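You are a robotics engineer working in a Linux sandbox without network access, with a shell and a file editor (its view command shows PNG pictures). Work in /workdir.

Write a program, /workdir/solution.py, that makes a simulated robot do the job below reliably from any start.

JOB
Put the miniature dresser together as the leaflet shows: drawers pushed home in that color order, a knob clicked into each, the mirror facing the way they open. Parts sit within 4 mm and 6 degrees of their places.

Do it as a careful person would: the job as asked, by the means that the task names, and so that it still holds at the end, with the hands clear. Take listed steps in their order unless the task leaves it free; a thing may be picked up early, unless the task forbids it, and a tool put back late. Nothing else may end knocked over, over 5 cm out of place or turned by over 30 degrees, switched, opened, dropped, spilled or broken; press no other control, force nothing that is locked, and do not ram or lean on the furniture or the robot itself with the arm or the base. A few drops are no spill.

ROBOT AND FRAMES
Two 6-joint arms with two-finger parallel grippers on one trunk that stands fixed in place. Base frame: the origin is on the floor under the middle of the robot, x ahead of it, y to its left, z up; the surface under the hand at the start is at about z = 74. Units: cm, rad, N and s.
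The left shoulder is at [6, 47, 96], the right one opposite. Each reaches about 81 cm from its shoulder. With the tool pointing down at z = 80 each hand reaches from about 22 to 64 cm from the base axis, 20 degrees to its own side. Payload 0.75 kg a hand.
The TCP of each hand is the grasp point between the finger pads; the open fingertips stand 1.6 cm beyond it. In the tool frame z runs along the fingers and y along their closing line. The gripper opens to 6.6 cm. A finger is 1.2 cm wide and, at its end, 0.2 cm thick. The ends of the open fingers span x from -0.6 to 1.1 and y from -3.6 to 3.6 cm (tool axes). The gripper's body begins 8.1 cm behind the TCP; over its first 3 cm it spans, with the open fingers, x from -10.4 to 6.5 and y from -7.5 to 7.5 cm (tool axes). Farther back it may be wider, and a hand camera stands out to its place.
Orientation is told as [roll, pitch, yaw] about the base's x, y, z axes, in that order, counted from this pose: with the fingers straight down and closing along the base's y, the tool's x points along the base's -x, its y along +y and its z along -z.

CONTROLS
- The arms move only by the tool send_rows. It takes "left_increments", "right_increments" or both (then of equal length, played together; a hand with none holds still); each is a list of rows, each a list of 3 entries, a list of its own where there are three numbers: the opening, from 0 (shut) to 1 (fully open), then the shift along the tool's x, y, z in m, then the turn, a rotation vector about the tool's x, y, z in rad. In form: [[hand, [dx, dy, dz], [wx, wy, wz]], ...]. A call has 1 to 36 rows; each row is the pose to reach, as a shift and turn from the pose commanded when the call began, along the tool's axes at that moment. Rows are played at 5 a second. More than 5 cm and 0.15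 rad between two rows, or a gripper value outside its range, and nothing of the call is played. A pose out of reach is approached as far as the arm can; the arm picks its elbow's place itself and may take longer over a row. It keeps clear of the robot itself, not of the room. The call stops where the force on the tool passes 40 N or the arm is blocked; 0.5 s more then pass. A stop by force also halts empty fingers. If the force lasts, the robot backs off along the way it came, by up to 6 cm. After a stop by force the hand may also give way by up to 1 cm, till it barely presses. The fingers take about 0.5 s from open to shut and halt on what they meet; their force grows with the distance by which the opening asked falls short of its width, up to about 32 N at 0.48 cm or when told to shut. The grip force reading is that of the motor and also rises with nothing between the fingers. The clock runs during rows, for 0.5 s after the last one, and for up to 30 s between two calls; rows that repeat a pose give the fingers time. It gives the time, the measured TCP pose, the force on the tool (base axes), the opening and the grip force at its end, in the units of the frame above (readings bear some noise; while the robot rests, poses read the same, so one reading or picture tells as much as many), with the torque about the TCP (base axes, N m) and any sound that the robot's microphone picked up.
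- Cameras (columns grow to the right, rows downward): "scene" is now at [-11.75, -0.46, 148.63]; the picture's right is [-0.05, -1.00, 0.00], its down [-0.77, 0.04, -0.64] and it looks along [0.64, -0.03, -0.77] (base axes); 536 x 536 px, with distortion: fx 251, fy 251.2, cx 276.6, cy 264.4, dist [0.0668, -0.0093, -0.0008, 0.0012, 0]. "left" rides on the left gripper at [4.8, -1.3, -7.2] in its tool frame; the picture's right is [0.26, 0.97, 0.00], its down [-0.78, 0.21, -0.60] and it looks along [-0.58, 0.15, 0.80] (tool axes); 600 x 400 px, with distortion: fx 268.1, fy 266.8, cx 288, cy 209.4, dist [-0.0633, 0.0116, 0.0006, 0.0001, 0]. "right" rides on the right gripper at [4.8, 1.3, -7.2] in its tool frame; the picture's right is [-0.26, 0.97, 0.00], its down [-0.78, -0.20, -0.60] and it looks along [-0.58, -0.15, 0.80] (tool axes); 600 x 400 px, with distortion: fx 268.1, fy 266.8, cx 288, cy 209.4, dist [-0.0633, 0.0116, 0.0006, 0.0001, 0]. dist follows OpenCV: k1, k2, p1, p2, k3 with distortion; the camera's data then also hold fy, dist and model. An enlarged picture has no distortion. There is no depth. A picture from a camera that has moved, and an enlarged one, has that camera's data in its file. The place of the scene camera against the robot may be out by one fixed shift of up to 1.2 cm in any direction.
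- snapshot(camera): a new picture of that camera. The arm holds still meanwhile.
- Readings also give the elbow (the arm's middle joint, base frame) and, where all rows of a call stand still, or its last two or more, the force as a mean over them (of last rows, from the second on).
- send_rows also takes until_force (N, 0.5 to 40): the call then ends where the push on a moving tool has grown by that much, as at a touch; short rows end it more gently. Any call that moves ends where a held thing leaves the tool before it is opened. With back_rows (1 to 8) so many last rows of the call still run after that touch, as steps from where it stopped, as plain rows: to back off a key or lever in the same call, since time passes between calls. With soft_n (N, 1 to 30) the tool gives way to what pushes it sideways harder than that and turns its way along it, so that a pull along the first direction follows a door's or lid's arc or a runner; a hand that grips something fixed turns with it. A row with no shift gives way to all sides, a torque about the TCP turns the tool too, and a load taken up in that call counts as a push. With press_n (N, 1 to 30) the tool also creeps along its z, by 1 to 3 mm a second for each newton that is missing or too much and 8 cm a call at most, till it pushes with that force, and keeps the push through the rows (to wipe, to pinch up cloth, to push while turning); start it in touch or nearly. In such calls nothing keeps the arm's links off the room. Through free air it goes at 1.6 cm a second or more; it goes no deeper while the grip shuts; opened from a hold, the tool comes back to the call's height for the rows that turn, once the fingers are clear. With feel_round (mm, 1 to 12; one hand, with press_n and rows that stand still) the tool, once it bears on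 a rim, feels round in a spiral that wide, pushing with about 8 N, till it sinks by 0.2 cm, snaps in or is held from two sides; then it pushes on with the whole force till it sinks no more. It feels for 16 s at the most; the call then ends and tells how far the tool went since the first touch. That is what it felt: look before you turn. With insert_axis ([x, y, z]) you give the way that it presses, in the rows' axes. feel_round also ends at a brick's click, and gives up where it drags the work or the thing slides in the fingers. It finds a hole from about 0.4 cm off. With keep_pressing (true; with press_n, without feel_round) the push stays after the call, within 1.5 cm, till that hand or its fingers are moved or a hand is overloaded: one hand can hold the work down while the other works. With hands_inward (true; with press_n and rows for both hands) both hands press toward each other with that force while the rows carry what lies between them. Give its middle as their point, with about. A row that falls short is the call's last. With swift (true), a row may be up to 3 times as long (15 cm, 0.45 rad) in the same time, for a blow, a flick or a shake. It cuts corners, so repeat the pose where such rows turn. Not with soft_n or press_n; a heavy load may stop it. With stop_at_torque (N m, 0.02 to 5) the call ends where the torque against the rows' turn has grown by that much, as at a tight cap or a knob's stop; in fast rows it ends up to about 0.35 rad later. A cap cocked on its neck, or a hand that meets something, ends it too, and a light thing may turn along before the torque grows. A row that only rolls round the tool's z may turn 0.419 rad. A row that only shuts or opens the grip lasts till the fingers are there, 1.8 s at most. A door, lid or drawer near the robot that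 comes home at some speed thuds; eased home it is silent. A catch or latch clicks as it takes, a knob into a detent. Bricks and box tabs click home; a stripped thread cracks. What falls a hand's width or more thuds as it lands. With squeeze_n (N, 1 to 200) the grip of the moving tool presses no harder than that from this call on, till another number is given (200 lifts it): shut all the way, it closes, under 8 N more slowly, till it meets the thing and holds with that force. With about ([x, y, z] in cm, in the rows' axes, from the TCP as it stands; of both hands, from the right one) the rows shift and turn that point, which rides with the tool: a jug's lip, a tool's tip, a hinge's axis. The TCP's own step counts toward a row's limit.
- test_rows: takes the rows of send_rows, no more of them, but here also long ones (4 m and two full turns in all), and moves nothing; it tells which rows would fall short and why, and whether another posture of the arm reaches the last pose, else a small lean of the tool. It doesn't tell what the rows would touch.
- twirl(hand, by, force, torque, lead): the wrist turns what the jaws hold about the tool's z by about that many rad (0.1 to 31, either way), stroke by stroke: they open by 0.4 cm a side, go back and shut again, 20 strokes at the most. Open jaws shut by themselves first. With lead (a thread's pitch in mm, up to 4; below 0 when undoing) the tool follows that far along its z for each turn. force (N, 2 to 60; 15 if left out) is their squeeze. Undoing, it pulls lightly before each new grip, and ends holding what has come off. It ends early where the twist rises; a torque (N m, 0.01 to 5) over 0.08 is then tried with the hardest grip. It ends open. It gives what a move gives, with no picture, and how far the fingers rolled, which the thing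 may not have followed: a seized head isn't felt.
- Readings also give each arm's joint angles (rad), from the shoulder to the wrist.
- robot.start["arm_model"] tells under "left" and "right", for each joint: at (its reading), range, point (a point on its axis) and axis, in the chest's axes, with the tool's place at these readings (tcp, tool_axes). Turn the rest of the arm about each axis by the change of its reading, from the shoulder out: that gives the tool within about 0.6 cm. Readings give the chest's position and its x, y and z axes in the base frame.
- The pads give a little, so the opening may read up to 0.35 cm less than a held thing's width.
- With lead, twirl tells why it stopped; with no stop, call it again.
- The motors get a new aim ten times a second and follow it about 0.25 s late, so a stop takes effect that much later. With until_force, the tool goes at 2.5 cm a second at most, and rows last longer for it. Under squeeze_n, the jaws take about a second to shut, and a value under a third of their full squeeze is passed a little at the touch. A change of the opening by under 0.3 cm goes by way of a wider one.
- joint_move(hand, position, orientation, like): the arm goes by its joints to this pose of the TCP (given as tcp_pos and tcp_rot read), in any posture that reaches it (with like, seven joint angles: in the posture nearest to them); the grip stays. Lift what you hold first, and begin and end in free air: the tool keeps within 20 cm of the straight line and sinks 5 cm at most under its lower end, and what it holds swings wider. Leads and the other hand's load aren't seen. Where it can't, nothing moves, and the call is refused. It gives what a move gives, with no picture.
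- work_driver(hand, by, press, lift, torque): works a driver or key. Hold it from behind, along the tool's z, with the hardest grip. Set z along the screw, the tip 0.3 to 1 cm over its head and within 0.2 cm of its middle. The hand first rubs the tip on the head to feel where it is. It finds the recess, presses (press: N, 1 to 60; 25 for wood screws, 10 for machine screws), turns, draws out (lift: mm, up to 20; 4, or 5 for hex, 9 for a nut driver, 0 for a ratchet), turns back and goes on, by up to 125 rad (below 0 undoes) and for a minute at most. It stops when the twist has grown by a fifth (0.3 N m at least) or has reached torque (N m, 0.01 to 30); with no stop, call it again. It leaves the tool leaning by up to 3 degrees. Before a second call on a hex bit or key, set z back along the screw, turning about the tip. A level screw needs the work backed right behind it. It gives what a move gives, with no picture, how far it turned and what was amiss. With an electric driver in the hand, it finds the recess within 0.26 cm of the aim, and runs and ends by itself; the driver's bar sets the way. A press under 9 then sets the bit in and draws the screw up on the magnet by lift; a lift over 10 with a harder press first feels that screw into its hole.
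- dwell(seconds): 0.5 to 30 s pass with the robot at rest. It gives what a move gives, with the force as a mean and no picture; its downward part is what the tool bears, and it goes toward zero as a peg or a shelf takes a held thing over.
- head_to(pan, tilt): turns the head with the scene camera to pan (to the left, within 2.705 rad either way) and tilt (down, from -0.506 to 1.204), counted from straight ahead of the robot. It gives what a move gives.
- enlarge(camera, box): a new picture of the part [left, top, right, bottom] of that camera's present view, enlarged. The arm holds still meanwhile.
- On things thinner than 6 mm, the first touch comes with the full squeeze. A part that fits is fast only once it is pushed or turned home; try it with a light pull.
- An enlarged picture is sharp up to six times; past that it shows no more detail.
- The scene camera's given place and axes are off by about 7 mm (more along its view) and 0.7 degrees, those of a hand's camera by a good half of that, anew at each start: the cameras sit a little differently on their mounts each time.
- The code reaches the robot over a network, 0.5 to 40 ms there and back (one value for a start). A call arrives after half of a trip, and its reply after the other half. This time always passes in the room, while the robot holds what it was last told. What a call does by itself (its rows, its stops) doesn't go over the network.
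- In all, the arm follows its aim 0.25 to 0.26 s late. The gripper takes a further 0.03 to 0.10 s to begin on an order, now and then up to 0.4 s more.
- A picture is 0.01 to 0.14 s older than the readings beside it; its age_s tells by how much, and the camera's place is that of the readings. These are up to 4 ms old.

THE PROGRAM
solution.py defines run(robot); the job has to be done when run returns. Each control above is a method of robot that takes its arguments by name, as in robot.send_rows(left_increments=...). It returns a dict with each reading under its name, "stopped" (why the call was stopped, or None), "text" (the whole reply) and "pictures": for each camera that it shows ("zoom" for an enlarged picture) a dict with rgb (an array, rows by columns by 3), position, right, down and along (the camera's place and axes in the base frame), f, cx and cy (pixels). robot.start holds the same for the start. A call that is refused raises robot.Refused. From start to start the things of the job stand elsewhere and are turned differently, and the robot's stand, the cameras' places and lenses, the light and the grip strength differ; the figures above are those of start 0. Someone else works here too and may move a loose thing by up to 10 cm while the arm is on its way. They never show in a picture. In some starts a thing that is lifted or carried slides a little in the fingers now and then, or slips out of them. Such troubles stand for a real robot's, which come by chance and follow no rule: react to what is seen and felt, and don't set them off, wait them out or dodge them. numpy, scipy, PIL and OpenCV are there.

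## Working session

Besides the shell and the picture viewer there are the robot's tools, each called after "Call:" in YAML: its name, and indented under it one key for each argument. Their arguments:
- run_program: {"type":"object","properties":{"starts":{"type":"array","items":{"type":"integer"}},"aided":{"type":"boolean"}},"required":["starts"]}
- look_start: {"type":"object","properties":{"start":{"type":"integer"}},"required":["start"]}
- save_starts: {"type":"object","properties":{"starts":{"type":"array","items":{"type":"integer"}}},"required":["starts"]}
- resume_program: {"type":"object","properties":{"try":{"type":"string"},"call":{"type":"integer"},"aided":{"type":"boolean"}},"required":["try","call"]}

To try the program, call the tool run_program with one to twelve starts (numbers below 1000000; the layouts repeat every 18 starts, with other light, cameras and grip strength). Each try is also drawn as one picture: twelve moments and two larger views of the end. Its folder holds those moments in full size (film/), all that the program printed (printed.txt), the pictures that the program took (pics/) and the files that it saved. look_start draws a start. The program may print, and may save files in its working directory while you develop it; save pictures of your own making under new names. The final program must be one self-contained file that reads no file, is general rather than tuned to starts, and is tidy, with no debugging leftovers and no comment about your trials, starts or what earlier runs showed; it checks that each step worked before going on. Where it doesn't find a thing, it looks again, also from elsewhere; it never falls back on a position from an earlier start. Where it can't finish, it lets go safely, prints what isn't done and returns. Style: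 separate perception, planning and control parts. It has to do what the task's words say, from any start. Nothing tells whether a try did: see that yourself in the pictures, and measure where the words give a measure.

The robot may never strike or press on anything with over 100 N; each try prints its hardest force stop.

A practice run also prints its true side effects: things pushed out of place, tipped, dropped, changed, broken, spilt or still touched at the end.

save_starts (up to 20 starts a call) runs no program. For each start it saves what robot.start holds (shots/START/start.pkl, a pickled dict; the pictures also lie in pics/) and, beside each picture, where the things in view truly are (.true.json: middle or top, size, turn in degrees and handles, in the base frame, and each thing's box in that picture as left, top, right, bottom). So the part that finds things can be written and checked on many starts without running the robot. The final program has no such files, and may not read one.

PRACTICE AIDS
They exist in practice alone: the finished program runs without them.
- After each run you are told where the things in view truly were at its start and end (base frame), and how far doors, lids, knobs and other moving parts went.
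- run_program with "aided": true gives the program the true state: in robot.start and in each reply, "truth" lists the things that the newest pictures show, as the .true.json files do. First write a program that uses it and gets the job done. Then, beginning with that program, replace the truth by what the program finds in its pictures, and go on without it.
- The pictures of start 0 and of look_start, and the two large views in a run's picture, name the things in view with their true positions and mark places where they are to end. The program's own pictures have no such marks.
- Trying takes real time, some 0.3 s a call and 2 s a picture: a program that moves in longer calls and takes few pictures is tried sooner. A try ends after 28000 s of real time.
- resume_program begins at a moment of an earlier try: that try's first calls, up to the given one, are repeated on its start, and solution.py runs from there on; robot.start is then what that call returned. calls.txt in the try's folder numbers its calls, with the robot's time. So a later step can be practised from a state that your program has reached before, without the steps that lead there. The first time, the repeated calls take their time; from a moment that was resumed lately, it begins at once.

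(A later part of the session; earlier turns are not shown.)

```bash
cd /workdir; sed -n 1,300p src/e*
```

```text
# ======================================================================================
# Planning: free space, grips and moves
# ======================================================================================

BACK_OFF = 4.5
CHASSIS_FRONT, CHASSIS_TOP, CHASSIS_MARGIN = 17.0, 83.0, 1.1
CHASSIS = Frame(np.eye(4), None, Shape("chassis", [block((-20, CHASSIS_FRONT), (-70, 70), (40, CHASSIS_TOP), ROBOT)]))
# What the robot keeps off its forearm, and what it keeps off its chassis: balls (x, y, z, radius) in the tool frame.
HAND_CORNERS = np.array([(-10.6, y, z, 0) for y in (-2.6, 2.6) for z in (-16, -10)] + [(0, y, -11.2, 0) for y in (-7.7, 7.7)])
HAND_BULK = np.array([(x, y, z, 0.5) for x, z in ((-10, -9.8), (-10, -11.4), (-10, -13), (-7, -15)) for y in (-2, 2)]
                     + [(0, y, z, 0.5) for y in (-7.2, 7.2) for z in (-8.5, -10.7)]
                     + [(0, 0, z, radius) for z, radius in ((0, 1.8), (-4.5, 2.6), (-13.5, 3.9), (-17, 3.7), (-20, 3.0))] + [(4.7, 0, -9, 1.5)])
SIGHT_LINE = np.linspace((4.8, 0, -7.2), PINCH, 7)[1:5]


def hand_balls(width):
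    """The hand as balls (x, y, z, radius) in the tool frame; the fingers are points along their edges."""
    sections = np.vstack([(1.65, -0.35, 1.0, 0.0, 0.25), FINGER_SECTIONS[1:]])[::-1]
    balls = []
    for z in (1.65, 0.8, 0.0, -1.0, -2.0, -3.2, -4.6, -6.2):
        low, high, inner, outer = (np.interp(z, sections[:, 0], sections[:, k]) for k in range(1, 5))
        balls += [(x, side * (width / 2 + y), z, 0) for side in (-1, 1)
                  for x, y in ((low, inner), (high, inner), (low, outer), (high, outer), ((low + high) / 2, outer))]
    balls += [(0, y, -10, 2.3) for y in (-6, -4, 4, 6)] + [(x, y, -10, 2.3) for x in (-1.5, 1.5) for y in (-2, 0, 2)]
    balls += [(0, 0, z, 4.2) for z in (-13.5, -17, -20)]
    balls += [(x, y, z, 2.5) for x, z in ((-5.5, -12.5), (-8.6, -11.8), (-8.6, -14.2), (4.7, -9)) for y in (-1.2, 1.2)]
    return np.array(balls, float)


def arm_balls(model, postures, carried):
    """Centres (..., n, 3) and radii of the balls that ride on the tool, followed by those of the forearm."""
    elbow, wrist, tool, _ = model.links(postures)
    forearm = elbow[..., None, :] + np.linspace(0, 0.87, 8)[:, None] * (wrist - elbow)[..., None, :]
    return np.concatenate([apply_each(tool, carried[:, :3]), forearm], -2), np.r_[carried[:, 3], np.full(8, 4.0)]


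def skin(bodies, spacing=2.4):
    """Points all over the boxes of some bodies."""
    points = []
    for body in bodies:
        for low, high in body.shape.boxes:
            counts = np.ceil((high - low) / spacing).astype(int) + 1
            grid = np.stack(np.meshgrid(*(np.linspace(a, b, n) for a, b, n in zip(low, high, counts))), -1).reshape(-1, 3)
            points.append(apply(body.world, grid[((grid == low) | (grid == high)).any(1)]))
    points = np.vstack(points)
    return points[np.unique(np.rint(points / (0.3 * spacing)), axis=0, return_index=True)[1]]


def strain(model, postures):
    """A cost that is near 0 for easy postures, rises toward the robot's own limits and is infinite beyond them."""
    margin = np.minimum(postures - JOINT_LOW, JOINT_HIGH - postures)
    elbow, wrist, tool, _ = Kinematics.links(model, postures)
    corners, bulk = (apply_each(tool, balls[:, :3]) for balls in (HAND_CORNERS, HAND_BULK))
    corners, back = corners - wrist[..., None, :], unit(elbow - wrist)[..., None, :]
    apart = np.linalg.norm(corners - back * np.maximum((corners * back).sum(-1, keepdims=True), 0), axis=-1).min(-1) - 4
    outside = np.maximum(bulk[..., ::2] - (CHASSIS_FRONT, CHASSIS_TOP) - CHASSIS_MARGIN, 0)
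    apart = np.minimum(apart, 2 * (np.linalg.norm(outside, axis=-1) - HAND_BULK[:, 3]).min(-1))
    cost = np.exp(-np.maximum(margin, 0) / (0.1, 0.1, 0.25, 0.1, 0.15, 0.1)) @ (2, 2, 6, 2, 2, 2) + np.exp(-np.maximum(apart, 0))
    return np.where((margin > 0).all(-1) & (apart > 0), cost, np.inf)


class Space:
    """The room that one arm has among some bodies and the other arm, with a finger opening and perhaps a load."""

    def __init__(self, model, bodies, width, other=None, load=None):
        self.model, self.other = model, other
        self.obstacles = Obstacles([*bodies, CHASSIS])
        self.carried = hand_balls(width)
        if load is not None:
            self.carried = np.vstack([self.carried, np.insert(load, 3, 0, 1)])

    def clearance(self, postures):
        centres, radii = arm_balls(self.model, postures, self.carried)
        nearest = (self.obstacles.distance(centres) - radii).min(-1)
        if self.other is not None:
            for centre, radius in zip(*self.other):
                if np.linalg.norm(np.clip(centre, centres.min((0, 1)), centres.max((0, 1))) - centre) < 14:
                    nearest = np.minimum(nearest, (np.linalg.norm(centres - centre, axis=-1) - radii).min(-1) - radius - 1)
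        return nearest

    def dense(self, corners, step=3.0, turn_step=0.115):
        """Postures along straight joint moves through the corners, near enough together to be rows."""
        path = [corners[0]]
        for start, end in zip(corners, corners[1:]):
            shares = np.linspace(0, 1, 25)
            tools = self.model.tool(start + shares[:, None] * (end - start))
            cosines = (np.einsum("nij,nij->n", tools[1:, :3, :3], tools[:-1, :3, :3]) - 1) / 2
            lengths = np.maximum(np.linalg.norm(np.diff(tools[:, :3, 3], axis=0), axis=1) / step, np.arccos(np.clip(cosines, -1, 1)) / turn_step)
            lengths = np.r_[0, np.cumsum(np.maximum(lengths, np.abs(end - start).max() / 24 / 0.2) + 1e-6)]
            marks = np.linspace(0, lengths[-1], math.ceil(lengths[-1]) + 1)[1:]
            path += list(start + np.interp(marks, lengths, shares)[:, None] * (end - start))

    def free(self, path, ends, margin):
        """Whether a path keeps the margin, and stays above low clutter, except as it leaves and nears its ends."""
        if not np.isfinite(strain(self.model, path[1:])).all():
            return False
        tools = self.model.tool(path)
        away = [np.linalg.norm(tools[:, :3, 3] - tools[k, :3, 3], axis=1) for k in (0, -1)]
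        aside = np.min([np.linalg.norm(tools[:, :2, 3] - tools[k, :2, 3], axis=1) for k in (0, -1)], 0)
        lowest = (tools[:, 2, :3] @ self.carried[:, :3].T - self.carried[:, 3]).min(1) + tools[:, 2, 3]
        if ((lowest < TABLE + CLUTTER_HEIGHT) & (aside > 4)).any():
            return False
        needed = np.minimum(margin, np.minimum(*(end - 0.2 + 0.15 * distance for end, distance in zip(ends, away))))
        return all((self.clearance(path[k::3]) >= needed[k::3]).all() for k in range(min(3, len(path))))

    def raised(self, posture):
        """Postures above and behind this one."""
        tool = self.model.tool(posture)
        inward = unit((self.model.shoulder - tool[:3, 3]) * (1, 1, 0))
        steps = [Z * 5, Z * 10, Z * 16, -tool[:3, 2] * 6, -tool[:3, 2] * 12, Z * 10 + inward * 4, Z * 18 + inward * 8, Z * 26 + inward * 12]
        postures, reached = self.model.solve(np.array([shift(*step) @ tool for step in steps]))
        nearby = [q for q in postures[reached] if np.abs(q - posture).max() < 1.2]
        return nearby + [posture - (0, lean, 0, 0, 0, 0) for lean in (0.2, 0.45) if len(nearby) < 5]

    def route(self, start, goal):
        """A free path of postures from start to goal, or None."""
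        ends = self.clearance(np.array([start, goal]))
        options = [[q for q in (start, a, b, goal) if q is not None]
                   for a in [None, *self.raised(start)] for b in [None, *self.raised(goal)]]
        random = np.random.default_rng(0)
        for corners in [options[k] for k in random.integers(len(options), size=160)]:
            middle = (corners[1] + corners[-2]) / 2 + random.normal((0, -0.3, 0, 0, 0, 0), (0.3, 0.25, 0.3, 0.4, 0.4, 0.4))
            options.append(corners[:len(corners) // 2] + [middle] + corners[len(corners) // 2:])
        options.sort(key=lambda corners: np.linalg.norm(np.diff(corners, axis=0) * (1, 1, 1, 0.4, 0.5, 0.3), axis=1).sum() + 0.15 * len(corners))
        for margin in (2.5, 1.3):
            for corners in options:
                path = self.dense(corners)
                if self.free(path, ends, margin):
                    return path
        return None

    def straight(self, tools):
        """The postures for a row of tool poses, or None if the arm cannot run through them."""
        postures, reached = self.model.solve(np.array(tools))
        smooth = len(tools) < 2 or np.abs(np.diff(postures, axis=0)).max() < 0.6
        return postures if reached.all() and smooth and np.isfinite(strain(self.model, postures)).all() else None


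class Grip:
    """A way to hold a part: the tool's pose in the part's frame, the width held and the opening to come with."""

    def __init__(self, tool, width, opening, cost):
        self.tool, self.width, self.opening, self.cost = tool, width, opening, cost


def pinches(spots, closing, approach, tilts, width, opening, depth=0.7, view=0.4, cost=0.0):
    """Grips at these spots, leaning about the closing line. `view` is the cost of having the camera on the lower side."""
    grips = []
    for spot, tilt, side in itertools.product(spots, np.radians(tilts), (-1, 1)):
        along = turn(closing * tilt) @ approach
        tool = frame(along, np.cross(side * closing, along))
        tool[:3, 3] = spot - tool[:3, :3] @ (PINCH[0], 0, PINCH[2] - depth)
        lower = np.sign(round(tool[:3, 0] @ approach, 3))
        grips.append(Grip(tool, width, opening, cost + 0.8 * tilt ** 2 + 0.5 * (abs(view) + view * lower)))
    return grips


def edge_pinches(spots, closing, approach, tilts, width, opening):
    """Grips in which the fingertips reach as far as the spots, along the approach, and no farther."""
    return [grip for tilt in tilts for grip in pinches(np.array(spots) - approach * 0.5 * abs(math.sin(math.radians(tilt))),
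                                                       closing, approach, [tilt], width, opening, 0.0)]


def grips_of(shape):
    """All the ways in which a part of this shape may be held, but for its symmetry."""
    some, many = range(-45, 46, 15), range(-70, 71, 10)
    if shape is SHELF:
        return pinches([(0, 1.3 - DEPTH / 2, 0)], Z, Y, range(-40, 41, 10), 0.5, 2.2)
    if shape is KNOB:
        return (pinches([(0, 0, 1.25)], X, -Z, many, 1.7, 3.4, 0.45, -0.6)
                + pinches([(0, 0, 1.2)], X, -Z, [-150, -135, -120, -105, 105, 120, 135, 150], 1.7, 3.4, 0.25, -0.6))
    if shape is TOP:
        return edge_pinches([(0, BOSS_Y, PLATE + 0.4)], Y, -Z, range(-60, 61, 10), 2.3, 4.2)
    if shape is MIRROR:
        return pinches([(0, 0, 6.6)], Y, -Z, many, 0.75, 2.6) + pinches([(0, 0, 4.63)], X, -Z, many, 5.8, 6.6, 0.3, cost=2)
    if shape is CARCASS:
        walls = (-5.86, 5.86)
        return (pinches([(x, FRONT + 1.5, z) for x in walls for z in BAYS[1:3]], X, Y, some, 0.88, 3.0, view=0)
                + pinches([(x, 0, CROWN - 1.5) for x in walls], X, -Z, some, 0.88, 3.0, view=0)
                + pinches([(0, BACK + 0.25, CROWN - 1.5)], Y, -Z, some, 0.5, 2.6, view=0))
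    grips = edge_pinches([(0, 0.6, 0)], Z, Y, range(-30, 31, 10), 4.0, 5.8)
    for pitch in np.radians([10, 18]):
        grips += pinches([(0, 0.3 + 2.3 * pitch, 0)], turn(X * pitch) @ Z, turn(X * pitch) @ Y, range(-30, 31, 15), 4.1, 6.2, cost=3.5 + 15 * pitch)
    for tilt, y in ((40, 4.5), (45, 4.0), (50, 3.6), (55, 3.25), (60, 2.95)):
        grips += pinches([(x, y, 1.0) for x in (-5, 5)], X, Y, [-tilt], 0.4, 2.2, view=1.0, cost=0.5 * y - 2)
    grips += pinches([(x, 4.5, 1.0) for x in (-5, 5)], X, -Z, (-45, -15, 15), 0.4, 2.2, cost=2)
    return grips + [grip for side in (-1, 1) for grip in pinches([(4.6 * side, 0.6, 0)], Z, Y, [45 * side], 4.0, 5.8, 0.3, cost=4)]


def drawer_pokes():
    """Poses of the shut fingers just in front of a drawer."""
    pokes = []
    for x in (0, -2.4, 2.4):
        spot = [(x, -0.25, -0.7)]
        for poke in edge_pinches(spot, X, Y, (-30, -40, -50), 0, 0) + edge_pinches(spot, Z, Y, range(-30, 31, 10), 0, 0):
            poke.cost += abs(x)
            pokes.append(poke)
    return pokes


def twins_of(shape):
    """The turns that leave a shape as it is."""
    if shape is SHELF:
        return np.array([np.eye(4)] + [spin(axis, np.pi) for axis in (X, Y, Z)])
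    if shape is KNOB:
        return np.array([spin(Z, angle) for angle in np.arange(16) * np.pi / 8])
    return np.eye(4)[None]


class Place:
    """A pose for a part. It gets there by a straight stroke of this length, from the direction `out`."""

    def __init__(self, world, stroke, cost=0.0, out=Z):
        self.world, self.cost, self.out, self.lift = world, cost, out, shift(*(stroke * out))


class Seat:
    """Where a part is to sit in another. Heights count from there, along the way by which the part comes out."""

    # Per shape: the direction out; the heights of the first touch, of being surely inside, and of letting go; how much a twist matters.
    KINDS = {SHELF: (-Y, BACK - FRONT, 8.2, 0, 5.5), TOP: (Z, 0.77, 0.38, 0, 5.5), KNOB: (Z, PEG, 0.4, 0, 0.0), MIRROR: (Z, TAB, 0.6, 0, 1.5),
             **dict.fromkeys(DRAWERS, (-Y, BACK - FRONT + OVERHANG, 8.2, 5.6, 5.5))}
    AIMS = ((0, 0), (0, 0), (0, 0.12), (0, -0.12), (0.12, 0), (-0.12, 0))

    def __init__(self, base, local, shape, twin=np.eye(4)):
        self.frame, self.shape, self.base = Frame(local @ twin, base), shape, base
        while self.base.parent is not None:
            self.base = self.base.parent
        out, self.depth, self.inside, self.release, self.lever = self.KINDS[shape]
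        out = np.rint(out @ twin[:3, :3])
        self.tip, self.allowance = frame(out, X, out * (shape.hull @ out).min()), np.zeros(3)

    @property
    def out(self):
        return (self.frame.world @ self.tip)[:3, 2]

    def place(self, cost=0.0):
        return Place(self.pose(self.release), self.depth + 2.0 - self.release, cost, self.out)

    def pose(self, height, x=0.0, y=0.0, yaw=0.0, tilt=0.0):
        """The part's pose with its tip this high over the seat; x runs along the part's width.

        A drawer enters the middle of its bay and then sinks onto the shelf.
        """
        y += np.interp(height, (4.5, 7.5), (0, DRAWER_PLAY / 2)) * (self.shape in DRAWERS)
        return self.frame.world @ self.tip @ shift(x, y, height) @ spin(Z, yaw) @ spin(Y, tilt) @ inverse(self.tip)

    def offset(self, part):
        """Shift and turn of a part's tip from its seated pose."""
        return difference(inverse(self.pose(0) @ self.tip) @ part.world @ self.tip, np.eye(4))

    def way_in(self, attempt):
        """The offsets at which the part is measured and at which it is aimed, and those that then lead it inside.

        A shelf leads with one corner, and a wiggle makes each corner find its groove. The other parts go round
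        in small circles; those with round pegs first try it straight.
        """
        depth, (x, y) = self.depth, self.AIMS[attempt]
        turns = np.linspace(0, 3, 25)
        circle = np.exp(2j * np.pi * turns)
        if self.shape is SHELF:
            tilt, wiggle = math.radians(2.5), math.radians(1.5)
            steps = [(h, -0.17) for h in np.linspace(0.45, 0, 16)] + [(h, 0.17) for h in np.linspace(-0.05, -0.6, 18)]
            way = [(depth + h, x + side, y, wiggle if k % 4 < 2 else -wiggle, tilt) for k, (h, side) in enumerate(steps)]
            far, near = ((depth + h, x - 0.17, y, 0, tilt) for h in (1.15, 0.55))
            return far, near, way + [(depth - h,) for h in (0.7, 1.0, 1.4)]
        if self.shape in DRAWERS:
            way = [(8.6 - 0.3 * done, x + spot.real, y + 0.7 * spot.imag) for done, spot in zip(turns, np.minimum(0.1 + 0.1 * turns, 0.28) * circle)]
            return (depth + 0.45, x, y), (depth - 0.5, x, y), [(8.9, x, y), *way, (7.65,), (7.6,)]
        way = [(depth - 0.15 - 0.08 * done, x + spot.real, y + spot.imag) for done, spot in zip(turns, np.minimum(0.1 * turns, 0.2) * circle)]
        way = way if attempt or self.shape is MIRROR else way[:1]
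        return (depth + 0.75, x, y), (depth + 0.15, x, y), [(depth, x, y), *way, *((h, x, y) for h in np.linspace(depth - 0.4, self.inside - 0.35, 3))]


class Move:
    """One pick and place. The grip refers to the part's pose `start`, and to the place's pose turned by `twin`."""

    def __init__(self, arm, grip, start, place, twin, last):
        self.arm, self.grip, self.start, self.place, self.twin, self.last = arm, grip, start, place, twin, last
        self.end = place.world @ twin


class MovePlanner:
    """Chooses arm and grip for bringing a part to one of some places, by way of other places if need be."""

    REGRIP = 4.0

    def __init__(self, scene, arms, part, grips=None):
        self.part, self.arms, self.twins = part, arms, twins_of(part.shape)
        self.family = scene.family(part) or [part]
        self.others = [body for body in scene.solids() if body not in self.family]
        own = Obstacles(self.family)
        self.grips = []
        for grip in grips or grips_of(part.shape):
            balls = hand_balls(grip.opening)
            if part is arms[0].held or (own.distance(apply(part.world @ grip.tool, balls[:, :3])) - balls[:, 3]).min() > 0.05:
                self.grips.append(grip)
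```

```bash
cd /workdir; sed -n 301,519p src/e*
```

```text
        self.tools = np.array([grip.tool for grip in self.grips])

    def postures(self, place):
        """Postures at the grip, backed off and lifted: (arm, grip, twin, 3, 6)."""
        tools = (place.world @ self.twins)[None] @ self.tools[:, None]
        stages = np.stack([tools, tools @ shift(z=-BACK_OFF), place.lift @ tools], -3)
        return np.array([arm.model.solve(stages)[0] for arm in self.arms])

    def reach_costs(self, place):
        postures = self.postures(place)
        costs = np.array([strain(arm.model, q).max(-1) for arm, q in zip(self.arms, postures)])
        costs[np.ptp(postures, axis=-2).max(-1) > 1.0] = np.inf
        if self.part.shape is CARCASS:
            tools, middle = place.world @ self.tools, apply(place.world, (0, 0.8, 12))
            lever = np.abs((np.cross(middle - tools[:, :3, 3], Z) * tools[:, :3, 1]).sum(1))
            costs += np.where(lever < 7, 0.02 * lever ** 2, np.inf)[:, None]
        return costs

    def room_costs(self, place, costs):
        """The reach costs, raised for grips that are tight or blocked, or in which the hand's camera is blind."""
        postures, tools = self.postures(place), (place.world @ self.twins)[None] @ self.tools[:, None]
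        costs += 3 * (Obstacles(self.others).distance(apply_each(tools, SIGHT_LINE)).min(-1) < 0.5)
        for a, arm in enumerate(self.arms):
            for opening in {grip.opening for grip in self.grips}:
                chosen = np.isfinite(costs[a]) & np.array([grip.opening == opening for grip in self.grips])[:, None]
                if chosen.any():
                    room = Space(arm.model, self.others, opening).clearance(postures[a][chosen].reshape(-1, 6)).reshape(-1, 3).min(1)
                    costs[a][chosen] += np.where(room > 0.08, 1.5 * np.exp(-np.maximum(room, 0) / 0.5), np.inf)
        return costs

    def taking_costs(self):
        """What it costs to take the part where it is: (arm, grip)."""
        start = Place(self.part.world, 3.0)
        return self.room_costs(start, self.reach_costs(start)).min(-1)

    def effort(self, place=None):
        """The cost of the best grip that takes the part where it is and, if a place is given, suits that too."""
        costs = self.taking_costs() + [grip.cost for grip in self.grips]
        return (costs if place is None else costs + self.room_costs(place, self.reach_costs(place)).min(-1)).min()

    def touches(self, place):
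        """The arms and grips with which the part can be reached at a place, best first."""
        costs = self.room_costs(place, self.reach_costs(place))[..., 0] + [grip.cost for grip in self.grips]
        costs += 0.3 * np.linalg.norm(self.postures(place)[:, :, 0, 0] - [[arm.q] for arm in self.arms], axis=-1)
        order = np.argsort(costs, axis=None)[:np.isfinite(costs).sum()]
        return [(self.arms[a], self.grips[g]) for a, g in zip(*np.unravel_index(order, costs.shape))]

    def onward(self, places, last):
        """The moves of a part that is held already, best first."""
        costs = np.array([self.room_costs(place, self.reach_costs(place))[0, 0] + place.cost for place in places]).ravel()
        for k in np.argsort(costs)[:np.isfinite(costs).sum()]:
            place, twin = divmod(k, len(self.twins))
            yield Move(self.arms[0], self.grips[0], self.part.world, places[place], self.twins[twin], last)

    def moves(self, goals, stops, lift, setbacks):
        """The first moves of the best plans, best first. After setbacks other grips get their chance."""
        places = [Place(self.part.world, lift), *goals, *stops]
        full = np.array([self.reach_costs(place) for place in places])
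        extra = np.array([place.cost for place in places])
        grip_costs = np.tile([grip.cost for grip in self.grips], len(self.arms))
        grip_costs += setbacks * np.random.default_rng(setbacks).random(len(grip_costs))
        is_goal, checked = np.array([place in goals for place in places]), set()
        while True:
            table = full.min(-1).reshape(len(places), -1)
            remaining, rounds = np.where(is_goal, extra, np.inf), []
            for _ in range(3 if stops else 1):
                arrival = table + remaining[:, None]
                arrival[0] = np.inf
                totals = table + arrival.min(0) + grip_costs
                rounds.append((totals.argmin(1), arrival.argmin(0)))
                remaining = np.where(is_goal, extra, totals.min(1) + self.REGRIP + extra)
            if not np.isfinite(remaining[0]):
                return
            chain = [0]
            for best_grip, best_place in reversed(rounds):
                if not is_goal[chain[-1]]:
                    chain.append(best_place[best_grip[chain[-1]]])
            if set(chain) <= checked:
                a, g = divmod(rounds[-1][0][0], len(self.grips))
                first, second = (self.twins[full[k, a, g].argmin()] for k in chain[:2])
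                yield Move(self.arms[a], self.grips[g], self.part.world @ first, places[chain[1]], second, bool(is_goal[chain[1]]))
                full[chain[1], a, g] = np.inf
            for k in set(chain) - checked:
                full[k] = self.room_costs(places[k], full[k])
                checked.add(k)


def swing(space, hull, grip, start, end):
    """Tool poses that carry the carcass low over the bench between two resting poses, never face down; or None."""
    random = np.random.default_rng(0)
    whole = turn_vector(end[:3, :3] @ start[:3, :3].T)
    turns = [whole] + [whole - 2 * np.pi * unit(whole)] * (norm(whole) > 2.2)
    first, final = (apply(matrix, CARCASS.centre)[:2] for matrix in (start, end))
    plans = [(0.3 * height + 0.1 * norm(aside) + abs(share - 0.5), vector, height, (first + final) / 2 + aside, share)
             for vector in turns for height in (2.0, 4.0, 7.0, 11.0)
             for aside, share in [(np.zeros(2), 0.5), *zip(random.normal(0, 6, (40, 2)), random.choice([0, 0.15, 0.35, 0.5, 0.65, 0.85, 1], 40))]]
    for _, vector, height, via, share in sorted(plans, key=lambda plan: plan[0]):
        keys = np.array([(*first, 0, 0), (*first, 0, height), (*via, share, height), (*final, 1, height), (*final, 1, 2.0)])
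        poses = []
        for a, b in zip(keys, keys[1:]):
            count = math.ceil(max(norm(b[:2] - a[:2]) / 1.6, abs(b[3] - a[3]) / 1.0, abs(b[2] - a[2]) * norm(vector) / 0.08))
            for x, y, done, lifted in np.linspace(a, b, count + 1)[1:]:
                rotation = turn(vector * done) @ start[:3, :3]
                middle = rotation @ CARCASS.centre
                poses.append(pose(rotation, (x - middle[0], y - middle[1], TABLE + lifted - (hull @ rotation[2]).min())))
        poses = np.array(poses)
        postures = space.straight(poses @ grip.tool)
        if postures is not None and (poses[:, 2, 1] < max(0.06, start[2, 1] + 0.01)).all():
            needed = np.minimum(1.2, space.clearance(postures[:1])[0] - 0.3 + 0.2 * np.arange(len(poses)))
            if all((space.clearance(postures[k::4]) > needed[k::4]).all() for k in range(min(4, len(poses)))):
                return poses
    return None


def viewpoints(space, mount, target, distances=(16, 21, 27)):
    """Free postures from which the hand's camera sees a point in the upper half of its picture, easiest first."""
    tools = []
    aim = turn(X * -0.25)
    for distance, rise, bearing, roll in itertools.product(distances, (45, 62, 80), range(0, 360, 30), range(0, 360, 45)):
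        rise, bearing, roll = np.radians([rise, bearing, roll])
        sight = -np.array([math.cos(rise) * math.cos(bearing), math.cos(rise) * math.sin(bearing), math.sin(rise)])
        tools.append(frame(sight, np.cross(sight, Z), target - distance * sight) @ spin(Z, roll) @ pose(aim) @ inverse(mount))
    postures = space.model.solve(np.array(tools))[0]
    costs = strain(space.model, postures) + 0.1 * np.abs(postures[:, [3, 5]]).sum(1)
    order = np.argsort(costs)[:min(240, np.isfinite(costs).sum())]
    return postures[order][space.clearance(postures[order]) > 3.0] if len(order) else postures[:0]


class Site:
    """The strip of bench, up to the sill, where the dresser is built.

    The carcass first lies there with its feet toward the robot. Then it stands facing the robot, far
    enough from the chassis for a hand to reach the lowest drawer.
    """

    WIDTH, LYING_LENGTH, STAND_X = 14.0, 24.0, 45.5
    DRESSER = Shape("dresser", [block((-7.5, 7.5), (-6, 6.5), (0, CROWN + PLATE), UNKNOWN)])

    def __init__(self, x, y):
        self.x, self.y = x, y

    def lying(self):
        return resting(CARCASS, CARCASS.stances[1][0], -np.pi / 2, (self.x + CARCASS.centre[2], self.y))

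    def standing(self, x=STAND_X, yaw=0.0):
        return resting(CARCASS, Z, yaw - np.pi / 2, (x, self.y))

    def dresser(self):
        return Frame(self.standing(), None, self.DRESSER)

    def distance(self, points, length=60.0):
        outside = np.abs(points[..., :2] - (self.x + length / 2, self.y)) - (length / 2, self.WIDTH / 2)
        return np.linalg.norm(np.maximum(outside, 0), axis=-1)

    def covers(self, part, length=60.0):
        return self.distance(skin([part], 1.0), length).min() < 1.8

    def blockers(self, scene, arms):
        """The loose parts that lie on the site, or that could not be taken once the dresser stands there."""
        def hemmed_in(part):
            planner = MovePlanner(scene, arms, part)
            planner.others = [body for body in planner.others if not body.under(scene.carcass)]
            without = planner.effort()
            planner.others.append(self.dresser())
            return planner.effort() > without + 2

        return [part for part in scene.loose() if part in scene.drawers + scene.knobs and (self.covers(part) or hemmed_in(part))]

    @classmethod
    def choose(cls, scene, arms):
        """The site that the arms reach best and that takes the least clearing."""
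        fixtures = skin([body for body in (scene.rack, scene.holder, scene.top) if body in scene.known])
        shelves = MovePlanner(scene, arms[1:], Frame(np.eye(4), None, SHELF))
        grip_costs = [grip.cost for grip in shelves.grips]
        removal = {part: min(20, MovePlanner(scene, arms, part).effort())
                   for part in scene.loose() if part in scene.drawers + scene.knobs}
        best = (np.inf, None)
        for x, y in itertools.product(np.arange(19.0, 33), np.arange(-14.0, 18)):
            site = cls(x, y)
            near_end = np.c_[np.full(5, x), y + np.linspace(-7, 7, 5)]
            if site.distance(fixtures).min() < 1.8 or x + cls.LYING_LENGTH > scene.sill.world[0, 3] - 3 or scene.room_at(near_end).min() < 0.4:
                continue
            farthest = Place(shift(y=2) @ site.lying() @ SHELF_SEATS[-1], 11)
            cost = 0.15 * abs(y) + min(90, 5 * (shelves.reach_costs(farthest)[0].min(-1) + grip_costs).min())
            cost += sum(2 + removal[part] * site.covers(part, cls.LYING_LENGTH) for part in removal if site.covers(part))
            best = min(best, (cost, site), key=lambda entry: entry[0])
        return best[1]


def free_places(scene, part, seed=0, site=None, count=70):
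    """Some places where a part can rest, on the bare bench or on the rack, and off the site if one is given; a knob on its side."""
    shape = part.shape
    others = Obstacles([body for body in scene.known if not body.under(part) and body not in (scene.bench, scene.rack)])
    spots = np.vstack([part.middle[:2], scene.CELLS[::2, ::2][scene.room_at(scene.CELLS[::2, ::2]) > 2.5]])
    spots = np.insert(spots, 2, 0, 1)
    if shape is not KNOB:
        spots = np.vstack([spots, apply(shift(z=-TABLE) @ scene.rack.world, [(x, y, RACK_HEIGHT) for x in (-1, 1, 3) for y in (-1.5, 0, 1.5)])])
    ups = [shape.stances[2 * (shape is KNOB)][0]]
    if shape in DRAWERS and part.world[2, 2] > 0.9:
        ups.append(shape.stances[1][0])
    turned = [resting(shape, up, yaw, (0, 0)) for up in ups for yaw in np.arange(12) * np.pi / 6]
    worlds = np.array([shift(*spot) @ world for spot in spots for world in turned])
    points = apply_each(worlds, apply(inverse(part.world), skin([part], 3.0)))
    off_rack = Obstacles([scene.rack]).distance(points)
    on_rack = (points[..., 2].min(1) > TABLE + 1) & (off_rack < 0.3).any(1)
    allowed = on_rack | ((scene.room_at(points).min(1) > 0.8) & (off_rack.min(1) > 1.0))
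    if site is not None:
        allowed &= (site.distance(points).min(1) > 2.5) & (Obstacles([site.dresser()]).distance(points).min(1) > 7) & ~on_rack
    worlds, rooms = worlds[allowed], others.distance(points[allowed]).min(1)
    costs = np.where(rooms > 1.0, 4 * np.exp(-rooms / 2.5) + 0.03 * np.linalg.norm(worlds[:, :3, 3] - part.middle, axis=1), np.inf)
    order = np.argsort(costs + 6 * np.random.default_rng(seed).random(len(costs)))[:min(count, np.isfinite(costs).sum())]
    return [Place(worlds[k], 3.0, costs[k] + 5 * (shape is KNOB)) for k in order]


def holder_seats(scene):
    """The empty holes of the holder."""
    taken = [knob.world[:2, 3] for knob in scene.knobs if knob in scene.loose()]
    return [Place(world, 3.0) for world in holder_places(scene.holder)
            if scene.holder in scene.known and all(norm(spot - world[:2, 3]) > 2 for spot in taken)]
```

```bash
cd /workdir; cat src/d*
```

```text
# ======================================================================================
# Perception: colours, and finding the parts
# ======================================================================================

class Palette:
    """Tells how much a colour looks like a material, with the bench top as the white balance."""

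    BENCH_RGB = np.array([170.0, 152.0, 105.0])
    # For each material: (log brightness, log red/green, log green/blue) from dark to bright, and the two spreads.
    TONES = {
        BENCH: ([(4.3, 0.14, 0.42), (4.9, 0.11, 0.35), (5.15, 0.10, 0.33)], (0.025, 0.04)),
        MAHOGANY: ([(2.6, 0.7, 0.4), (3.4, 0.62, 0.59), (4.0, 0.48, 0.44), (4.55, 0.38, 0.3)], (0.06, 0.11)),
        OAK: ([(3.1, 0.4, 0.72), (4.0, 0.34, 0.79), (4.8, 0.22, 0.54), (5.1, 0.19, 0.5)], (0.035, 0.07)),
        COPPER: ([(2.4, 0.36, 0.1), (2.8, 0.72, 0.32), (3.2, 0.82, 0.64), (3.5, 0.71, 0.84), (3.9, 0.62, 0.77), (4.45, 0.47, 0.53),
                  (5.2, 0.39, 0.44)], (0.05, 0.11)),
        CREAM: ([(3.6, 0.05, 0.16), (4.2, 0.07, 0.26), (5.4, 0.03, 0.21), (5.7, 0.02, 0.16)], (0.025, 0.04)),
        GREEN: ([(3.3, -0.26, 0.46), (4.3, -0.22, 0.42), (5.4, -0.2, 0.27)], (0.035, 0.06)),
        TEAL: ([(2.7, -0.75, 0.1), (3.8, -1.0, 0.14), (5.0, -0.82, 0.05)], (0.14, 0.06)),
        BLUE: ([(2.5, -0.2, -0.3), (3.4, -0.44, -0.39), (4.8, -0.45, -0.36)], (0.06, 0.06)),
        ROBOT: ([(2.3, 0.0, 0.07), (4.3, 0.0, 0.07)], (0.07, 0.1)),
        HOLE: ([(2.2, 0.4, 0.15), (3.9, 0.2, 0.3)], (0.5, 0.5)),
        GLASS: ([(4.3, 0.08, 0.32), (5.2, 0.0, 0.18)], (0.06, 0.1)),
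        STEEL: ([(2.7, 0.05, 0.4), (5.3, 0.15, 0.4)], (0.2, 0.3)),
        UNKNOWN: ([(2.0, 0.0, 0.0), (6.0, 0.0, 0.0)], (9.0, 9.0)),
    }
    LEVELS = np.arange(2.0, 6.0, 0.05)

    def __init__(self, bench_rgb):
        self.gain = (self.BENCH_RGB / bench_rgb).astype(np.float32)
        self.table = np.zeros((len(self.TONES), len(self.LEVELS), 5), np.float32)
        for material, (knots, spreads) in self.TONES.items():
            levels, reds, greens = np.array(knots).T
            grain = 1.5 / np.exp(self.LEVELS)
            beyond = (self.LEVELS - np.clip(self.LEVELS, levels[0], levels[-1])) / 0.15
            self.table[material] = np.c_[np.interp(self.LEVELS, levels, reds), np.interp(self.LEVELS, levels, greens),
                                         np.hypot(spreads[0], grain), np.hypot(spreads[1], grain), beyond ** 2]

    def likeness(self, colours, material, tolerance=1.0):
        logs = np.log(colours * self.gain + 8)
        level = np.clip((logs.mean(-1) - self.LEVELS[0]) / 0.05, 0, len(self.LEVELS) - 1).astype(int)
        red, green, red_spread, green_spread, beyond = np.moveaxis(self.table[material, level], -1, 0)
        miss = ((logs[..., 0] - logs[..., 1] - red) / red_spread) ** 2 + ((logs[..., 1] - logs[..., 2] - green) / green_spread) ** 2
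        clipped = colours.max(-1) > 246
        miss = np.where(clipped, miss / 6, miss) + np.where(clipped & (material == CREAM), 0, beyond)
        return np.exp(-0.25 * np.maximum(miss / tolerance ** 2 - 2, 0))

    @classmethod
    def of_bench(cls, colours):
        """The palette for a set of colours of which the bench top makes up the largest part."""
        logs = np.log(colours + 8) @ np.array([[1, -1, 0], [0, 1, -1], [0.1, 0.1, 0.1]]).T
        logs, colours = (values[(logs[:, 0] > -0.05) & (logs[:, 1] > 0.1)] for values in (logs, colours))
        if len(logs) < 40:
            return None
        near = np.linalg.norm(logs[::len(logs) // 200 + 1, None] - logs, axis=2) < 0.06
        return cls(np.median(colours[near[near.sum(1).argmax()]], 0))


def pixel_grid(low, high, step):
    return np.stack(np.meshgrid(np.arange(low[0], high[0], step), np.arange(low[1], high[1], step)), -1).astype(float)


def stitch(pictures):
    """One wide picture from enlarged pictures of the same camera."""
    f = pictures[0]["f"]
    corners = np.array([(np.array([(0, 0), p["rgb"].shape[1::-1]]) - (p["cx"], p["cy"])) * f / p["f"] for p in pictures])
    low, high = np.ceil([corners[:, 0, 0].min(), corners[:, 0, 1].max()]), np.floor([corners[:, 1, 0].max(), corners[:, 1, 1].min()])
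    width, height = (high - low).astype(int)
    nearest = np.abs(np.arange(width)[:, None] + low[0] - corners[:, :, 0].mean(1)).argmin(1)
    rgb = np.zeros((height, width, 3), np.uint8)
    for k, p in enumerate(pictures):
        scale = p["f"] / f
        warp = np.c_[np.eye(2) * scale, (low + 0.5) * scale + (p["cx"] - 0.5, p["cy"] - 0.5)]
        tile = cv2.warpAffine(np.asarray(p["rgb"]), warp, (width, height), flags=cv2.INTER_CUBIC | cv2.WARP_INVERSE_MAP, borderMode=cv2.BORDER_REPLICATE)
        rgb[:, nearest == k] = tile[:, nearest == k]
    return {"rgb": rgb, "f": f, "cx": -low[0], "cy": -low[1]}


def resting(shape, up, yaw, spot, level=TABLE):
    """The pose of a shape that rests with its own direction `up` upward and its middle over the spot."""
    rotation = turn(Z * yaw) @ frame(up, X if abs(up[0]) < 0.5 else Y)[:3, :3].T
    middle = rotation @ shape.centre
    return pose(rotation, (spot[0] - middle[0], spot[1] - middle[1], level - (shape.hull @ rotation[2]).min()))


def holder_places(holder):
    return [holder.world @ shift(x, y, HOLDER_HEIGHT) for x, y in HOLDER_HOLES]


def sliding(node, shifts, yaw, slack=0.02, lean=0.0):
    """The freedom of a thing that rests on the bench. The standing carcass is set upright; if touched, it may lean."""
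    world, jumps = node.world, [(0, 0, 0, 0, 0, way * 3.6 * yaw) for way in (-1, 1)]
    if node.shape is not CARCASS or world[2, 2] < 0.995:
        return Freedom(node, (shifts, shifts, slack), (5 * slack, 5 * slack, yaw), jumps=jumps)
    node.put(resting(CARCASS, Z, heading(world[:, 0]), world[:2, 3]))
    return Freedom(node, (shifts, shifts, slack), (5 * slack + lean, 5 * slack + lean / 2, yaw), node.world, apply(node.world, (0, LEG_Y, 0)), jumps=jumps)


def coverage(view, body, scenery):
    """How well the colours suit a body's visible faces, and what share of the body is in sight."""
    pixels, depths = view.project(apply(body.world, body.shape.hull))
    if depths.min() < 1:
        pixels = np.array([(0, 0), view.size])
    low, high = pixels.min(0), pixels.max(0)
    grid = pixel_grid(low, high, max(1.0, math.sqrt(np.prod(high - low) / 500))).reshape(-1, 2)
    eye, rays = view.camera.world[:3, 3], view.rays(grid)
    distance, owner, material, _ = cast(eye, rays, [body])
    whole = (owner == 0).sum()
    shown = np.flatnonzero((owner == 0) & view.inside(grid))
    shown = shown[cast(eye, rays[shown], [other for other in scenery if other is not body])[0] > distance[shown] - 0.05]
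    if len(shown) < 8:
        return 0.0, 0.0
    colours = view.sample(grid[shown, None])[:, 0]
    return float(np.average(view.palette.likeness(colours, material[shown], 1.4), weights=lit(colours))), len(shown) / whole


def quality(fit, *bodies):
    """From 0 to 1: how well edges and colours bear fitted bodies out, in the views that show enough of them."""
    scores, weights = [], []
    for view, body in itertools.product(fit.views, bodies):
        (edges, strokes), (colours, shown) = fit.match(body, view), coverage(view, body, fit.scenery)
        if strokes > 2.5 and shown > 0.12:
            scores.append(edges * (0.45 + 0.55 * colours))
            weights.append(strokes * shown)
    return float(np.average(scores, weights=weights)) if scores else None


class Search:
    """Looks in one view for parts whose place is not known, among the things that are."""

    FAIR, SURE = 0.62, 0.72

    def __init__(self, view, scenery):
        self.view, self.scenery = view, scenery

    def seeds(self, shape, count, near=None, reach=None):
        """Pixels with much of a shape's colour that no known thing accounts for, on the bench or near a point."""
        view, stride = self.view, 3
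        grid = pixel_grid((0, 0), view.size // stride, 1) * stride + (stride - 1) / 2
        evidence = np.max([view.material_map(stride, paint) for paint in shape.paints], 0)
        evidence = evidence * (1 - view.material_map(stride, BENCH) * (view.small(stride).max(2) < 246))
        spots = view.on_level(grid.reshape(-1, 2), TABLE + min(shape.radius / 2, 7))
        ends = {body.shape: body.world[0, 3] for body in self.scenery}
        allowed = (view.on_level(grid.reshape(-1, 2), TABLE)[:, 0] > ends[WORKTOP]) & (spots[:, 0] < ends.get(SILL, 68) + 2) & (np.abs(spots[:, 1]) < 62)
        if near is not None:
            allowed &= np.linalg.norm(spots[:, :2] - near[:2], axis=1) < reach + shape.radius
        evidence = evidence * (allowed.reshape(evidence.shape) & (evidence > 0.2))
        ids, eye = np.flatnonzero(evidence), view.camera.world[:3, 3]
        expected = cast(eye, view.rays(grid.reshape(-1, 2)[ids]), self.scenery)[2]
        suits = view.palette.likeness(view.small(stride).reshape(-1, 3)[ids], expected, 1.4)
        evidence.flat[ids] *= np.where(np.isin(expected, (UNKNOWN, BENCH)), 1, 1 - suits)
        if not evidence.any():
            return
        size = shape.radius * view.f / np.median(np.linalg.norm(spots[evidence.ravel() > 0] - eye, axis=1)) / stride
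        density = cv2.GaussianBlur(evidence, (0, 0), 0.45 * size)
        if shape.radius < 3:
            density -= cv2.GaussianBlur(evidence, (0, 0), 1.6 * size)
        for _ in range(count):
            row, column = np.unravel_index(density.argmax(), density.shape)
            if density[row, column] < 0.04:
                return
            yield grid[row, column]
            cv2.circle(density, (int(column), int(row)), int(0.9 * size) + 1, 0, -1)

    def levels(self, shape, seed):
        """The heights that a shape seen at this pixel may rest on."""
        eye = self.view.camera.world[:3, 3]
        rays = self.view.rays(seed + pixel_grid((-1, -1), (2, 2), 1).reshape(-1, 2) * 0.4 * shape.radius * self.view.f / (eye[2] - TABLE))
        distance, owner, material, normal = cast(eye, rays, self.scenery)
        heights = np.round(eye[2] + rays[:, 2] * distance, 1)[(normal[:, 2] > 0.95) & ~np.isin(material, (ROBOT, UNKNOWN, BENCH))]
        return sorted({TABLE, *(height for height in heights if (np.abs(heights - height) < 0.2).sum() > 4)})

    def poses(self, shape, seed, stances):
        """Every resting pose that puts the shape's middle on this pixel, and a knob's places in the holder."""
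        for (up, period), level in itertools.product(stances, self.levels(shape, seed)):
            height = apply(resting(shape, up, 0, (0, 0), level), shape.centre)[2]
            spot = self.view.on_level(seed, height)[0]
            for yaw in range(0, max(period, 1), 15 if shape.radius > 3 else 30):
                yield resting(shape, up, math.radians(yaw), spot, level)
        for holder in (body for body in self.scenery if shape is KNOB and body.shape is HOLDER):
            for place in holder_places(holder):
                if norm(self.view.on_level(seed, place[2, 3] + 1)[0] - place[:3, 3]) < 2.5:
                    yield place

    def plausible(self, part):
        """A factor for a fitted pose: lower where it overlaps another thing, higher in a hole of the holder."""
        others = [body for body in self.scenery if body.shape.pieces[0].material != ROBOT]
        for holder in (body for body in others if part.shape is KNOB and body.shape is HOLDER):
            if part.world[2, 2] > 0.9 and min(norm(place[:3, 3] - part.world[:3, 3]) for place in holder_places(holder)) < 0.3:
                return 1.1
        depth = Obstacles(others).distance(apply(part.world, np.vstack([part.shape.hull, part.shape.centre]))).min()
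        return 1.0 if depth > -0.3 else 0.8

    def best(self, part, poses, riders=(), fits=6, extra=()):
        """Sweep the view from each pose, fit the likeliest ones, leave the part at the best and give its quality."""
        view, bodies, trials = self.view, [part, *riders], []
        scenery = self.scenery + bodies
        for candidate in poses:
            part.put(candidate)
            size = part.shape.radius * view.f / norm(part.middle - view.camera.world[:3, 3])
            outlines = [o for o in (Outline(view, body, scenery, 70) for body in bodies) if len(o.edge) > 3]
            for score, step in sweep(outlines, 0.6 * size + 4, int(np.clip(size / 20, 1, 4)), 2) if outlines else ():
                pixel = view.project(part.middle)[0] + step
                trials.append((score, shift(*(view.on_level(pixel, part.middle[2])[0] - part.middle)) @ candidate, size))
        best = (0.0, part.world)
        for _, candidate, size in sorted(trials, key=lambda trial: -trial[0])[:fits]:
            part.put(candidate)
            reach = int(np.clip(size / 7, 4, 18))
            fit = Fit([view], bodies, [sliding(part, 0.12 * part.shape.radius, 9), *extra], scenery).run((reach, max(4, reach // 2)))
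            score = np.mean([quality(fit, body) or 0.0 for body in bodies]) * self.plausible(part)
            best = max(best, (score, part.world), key=lambda entry: entry[0])
            fit.set(0 * fit.values)
        part.put(best[1])
        return best[0]

    def find(self, part, near=None, reach=None, unusual=False, tries=4):
        """Put the part where the view shows it best; the quality of that, or 0 if it is not to be seen."""
        shape, best = part.shape, (0.0, part.world)
        stances = shape.stances if unusual else shape.stances[:shape.usual]
        for seed in self.seeds(shape, tries, near, reach):
            score = self.best(part, self.poses(shape, seed, stances), fits=5 + len(stances))
            best = max(best, (score, part.world), key=lambda entry: entry[0])
            if score > self.SURE:
                break
        part.put(best[1])
        return best[0]


CLUTTER_HEIGHT = 7.5


class Scene:
    """What is known of the things on the bench. Only the things listed in `known` have a place."""

    CELLS = np.stack(np.meshgrid(np.arange(12.5, 68), np.arange(-59.5, 60), indexing="ij"), -1)

    def __init__(self):
        self.bench, self.sill, self.rack, self.holder, self.carcass, self.top, self.mirror = (
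            Frame(shift(16, 0, TABLE), None, shape) for shape in (WORKTOP, SILL, RACK, HOLDER, CARCASS, TOP, MIRROR))
        self.shelves = [Frame(np.eye(4), None, SHELF) for _ in GROOVES]
        self.drawers = [Frame(np.eye(4), None, shape) for shape in DRAWERS]
        self.knobs = [Frame(np.eye(4), None, KNOB) for _ in DRAWERS]
        self.parts = [*self.drawers, self.carcass, self.top, self.holder, *self.shelves, self.mirror, *self.knobs]
        self.known = [self.bench]
        self.bare, self.cluttered = np.zeros((2, *self.CELLS.shape[:2]), bool)
        self.clutter = []

    def loose(self):
        """The known things that neither a hand nor the carcass holds."""
        return [part for part in self.parts if part in self.known and part.parent is None]

    def solids(self):
        """All that a hand has to keep off."""
        return self.known + self.clutter + [Frame(LEAFLETS_ON_SILL, self.sill, LEAFLETS)] * (self.sill in self.known)

    def family(self, part):
        return [body for body in self.known if body.under(part)]

    def anchors(self):
        return [body for body in self.known if body not in (self.bench, self.sill)]

    def forget(self, part):
        """The part is not where it was thought to be. What was fitted into it is kept with it."""
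        part.attach(None)
        self.known = [body for body in self.known if not body.under(part)]

    def remember(self, part):
        self.known += [body for body in self.parts if body.under(part) and body not in self.known]

    def find_rack(self, view, robot):
        """The rack with the shelves and the mirror in it; it also gives a first measure of the camera's place."""
        upright = spin(Z, -np.pi / 2)
        riders = [self.mirror, *self.shelves]
        for rider, x in zip(riders, RACK_SLOTS):
            rider.parent = self.rack
            rider.local = shift(x, 0, 0.25) @ upright if rider is self.mirror else shift(x, 0, 0.2 + DEPTH / 2) @ upright @ spin(X, -np.pi / 2)
        search = Search(view, self.known + robot)
        for yaws, seed in itertools.product(((0,), range(0, 360, 15)), list(search.seeds(RACK, 5))):
            poses = [resting(RACK, Z, math.radians(yaw), view.on_level(seed, TABLE + 3)[0]) for yaw in yaws]
            if search.best(self.rack, poses, riders, 4, [Freedom(view.camera, 1, 0.7)]) > Search.FAIR:
                self.known += [self.rack, *riders, self.sill]
                self.adjust(view, robot, (14, 7))
                return True
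        return False

    def adjust(self, view, robot, reaches=()):
        """Fit the scene camera's place and all resting things together."""
        bodies = self.anchors()
        freedoms = [Freedom(view.camera, 1, 0.7)] + [sliding(body, 1, 2) for body in bodies if body.parent is None]
        Fit([view], bodies, freedoms, self.known + robot).run(reaches).polish()
        self.bench.put(shift(self.rack.middle[0] - EDGE_BEFORE_RACK, 0, TABLE))
        self.sill.put(shift(self.rack.middle[0] + SILL_BEHIND_RACK, self.rack.middle[1], TABLE))

    def check(self, view, robot):
        """Follow the loose parts that have shifted a little, and forget those that the view shows to be gone."""
        for part in self.loose():
            scenery, bodies = self.known + robot, self.family(part)
            if coverage(view, part, [body for body in scenery if not body.under(part)])[1] < 0.3:
                continue
            fit = Fit([view], bodies, [sliding(part, 0.3, 2, 0.03)], scenery).solve()
            score = quality(fit, *bodies)
            if score is None or score < Search.FAIR - 0.1:
                fit.set(0 * fit.values)
                if score is not None:
                    self.forget(part)

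    def search(self, view, robot, parts=None, unusual=False):
        """Look for the missing parts; those in front first, as they hide the others."""
        for needed in (Search.SURE, Search.FAIR):
            hopeless = set()
            for part in parts or self.parts:
                if part not in self.known and part.parent is None and part.shape not in hopeless:
                    before = part.world
                    if Search(view, self.known + robot).find(part, unusual=unusual) > needed:
                        self.remember(part)
                    else:
                        part.put(before)
                        hopeless.add(part.shape)

    def map_bench(self, view, robot):
        """Note where the bench is bare or bears a part that can be taken away, and where other things lie on it."""
        points, grid = np.insert(self.CELLS, 2, TABLE, -1), self.bare.shape
        pixels, eye = view.project(points)[0], view.camera.world[:3, 3]
        open_bench = (cast(eye, unit(points - eye).reshape(-1, 3), self.known + robot)[2] == BENCH).reshape(grid)
        shown = cv2.erode((open_bench & view.inside(pixels)).astype(np.uint8), np.ones((3, 3))).astype(bool)
        colours = view.sample(pixels)
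        wooden = view.palette.likeness(colours, BENCH, 2.5) > 0.4
        logs, bright = np.log(colours + 8), (colours * view.palette.gain / Palette.BENCH_RGB).mean(-1) > 0.55
        counted = (shown & wooden & bright).astype(np.float32)[..., None]
        miss = logs - cv2.blur(logs * counted, (15, 15)) / (cv2.blur(counted, (15, 15))[..., None] + 1e-6)
        plain = wooden & (np.abs(miss[..., 0] - miss[..., 2]) < 0.13) & (np.abs(miss.mean(-1)) < 0.2)
        covered = Obstacles([part for part in self.loose() if part is not self.holder]).distance(points + 0.5 * Z) < 2.5
        self.bare |= (shown & wooden) | covered
        front, right = ((self.bare.mean(axis) > 0.3).argmax() + 3 for axis in (1, 0))
        on_bench = (self.CELLS >= self.CELLS[front, right]).all(-1) & (points[..., 0] < self.sill.world[0, 3] - 2)
        self.cluttered = np.where(shown, ~plain & on_bench, self.cluttered) & ~covered
        self.clutter = []
        patches = cv2.morphologyEx(self.cluttered.astype(np.uint8), cv2.MORPH_CLOSE, np.ones((3, 3), np.uint8))
        for column, row, columns, rows, area in cv2.connectedComponentsWithStats(patches)[2][1:]:
            if area > max(5, rows * columns / 5) and min(rows, columns) > 2:
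                patch = block((0, rows), (0, columns), (0, min(CLUTTER_HEIGHT, max(rows, columns))), UNKNOWN)
                self.clutter.append(Frame(shift(*self.CELLS[row, column] - 0.5, TABLE), None, Shape("clutter", [patch])))

    def room_at(self, points):
        """How far these points are, in plan, from anything that is not known to be bare bench."""
        room = cv2.distanceTransform(np.pad(self.bare & (Obstacles(self.clutter).distance(np.insert(self.CELLS, 2, TABLE, -1)) > 0), 1).astype(np.uint8), cv2.DIST_L2, 5) - 0.5
        cells = np.clip(np.rint(points[..., :2] - self.CELLS[0, 0]).astype(int) + 1, 0, np.array(room.shape) - 1)
        return room[cells[..., 0], cells[..., 1]]
```

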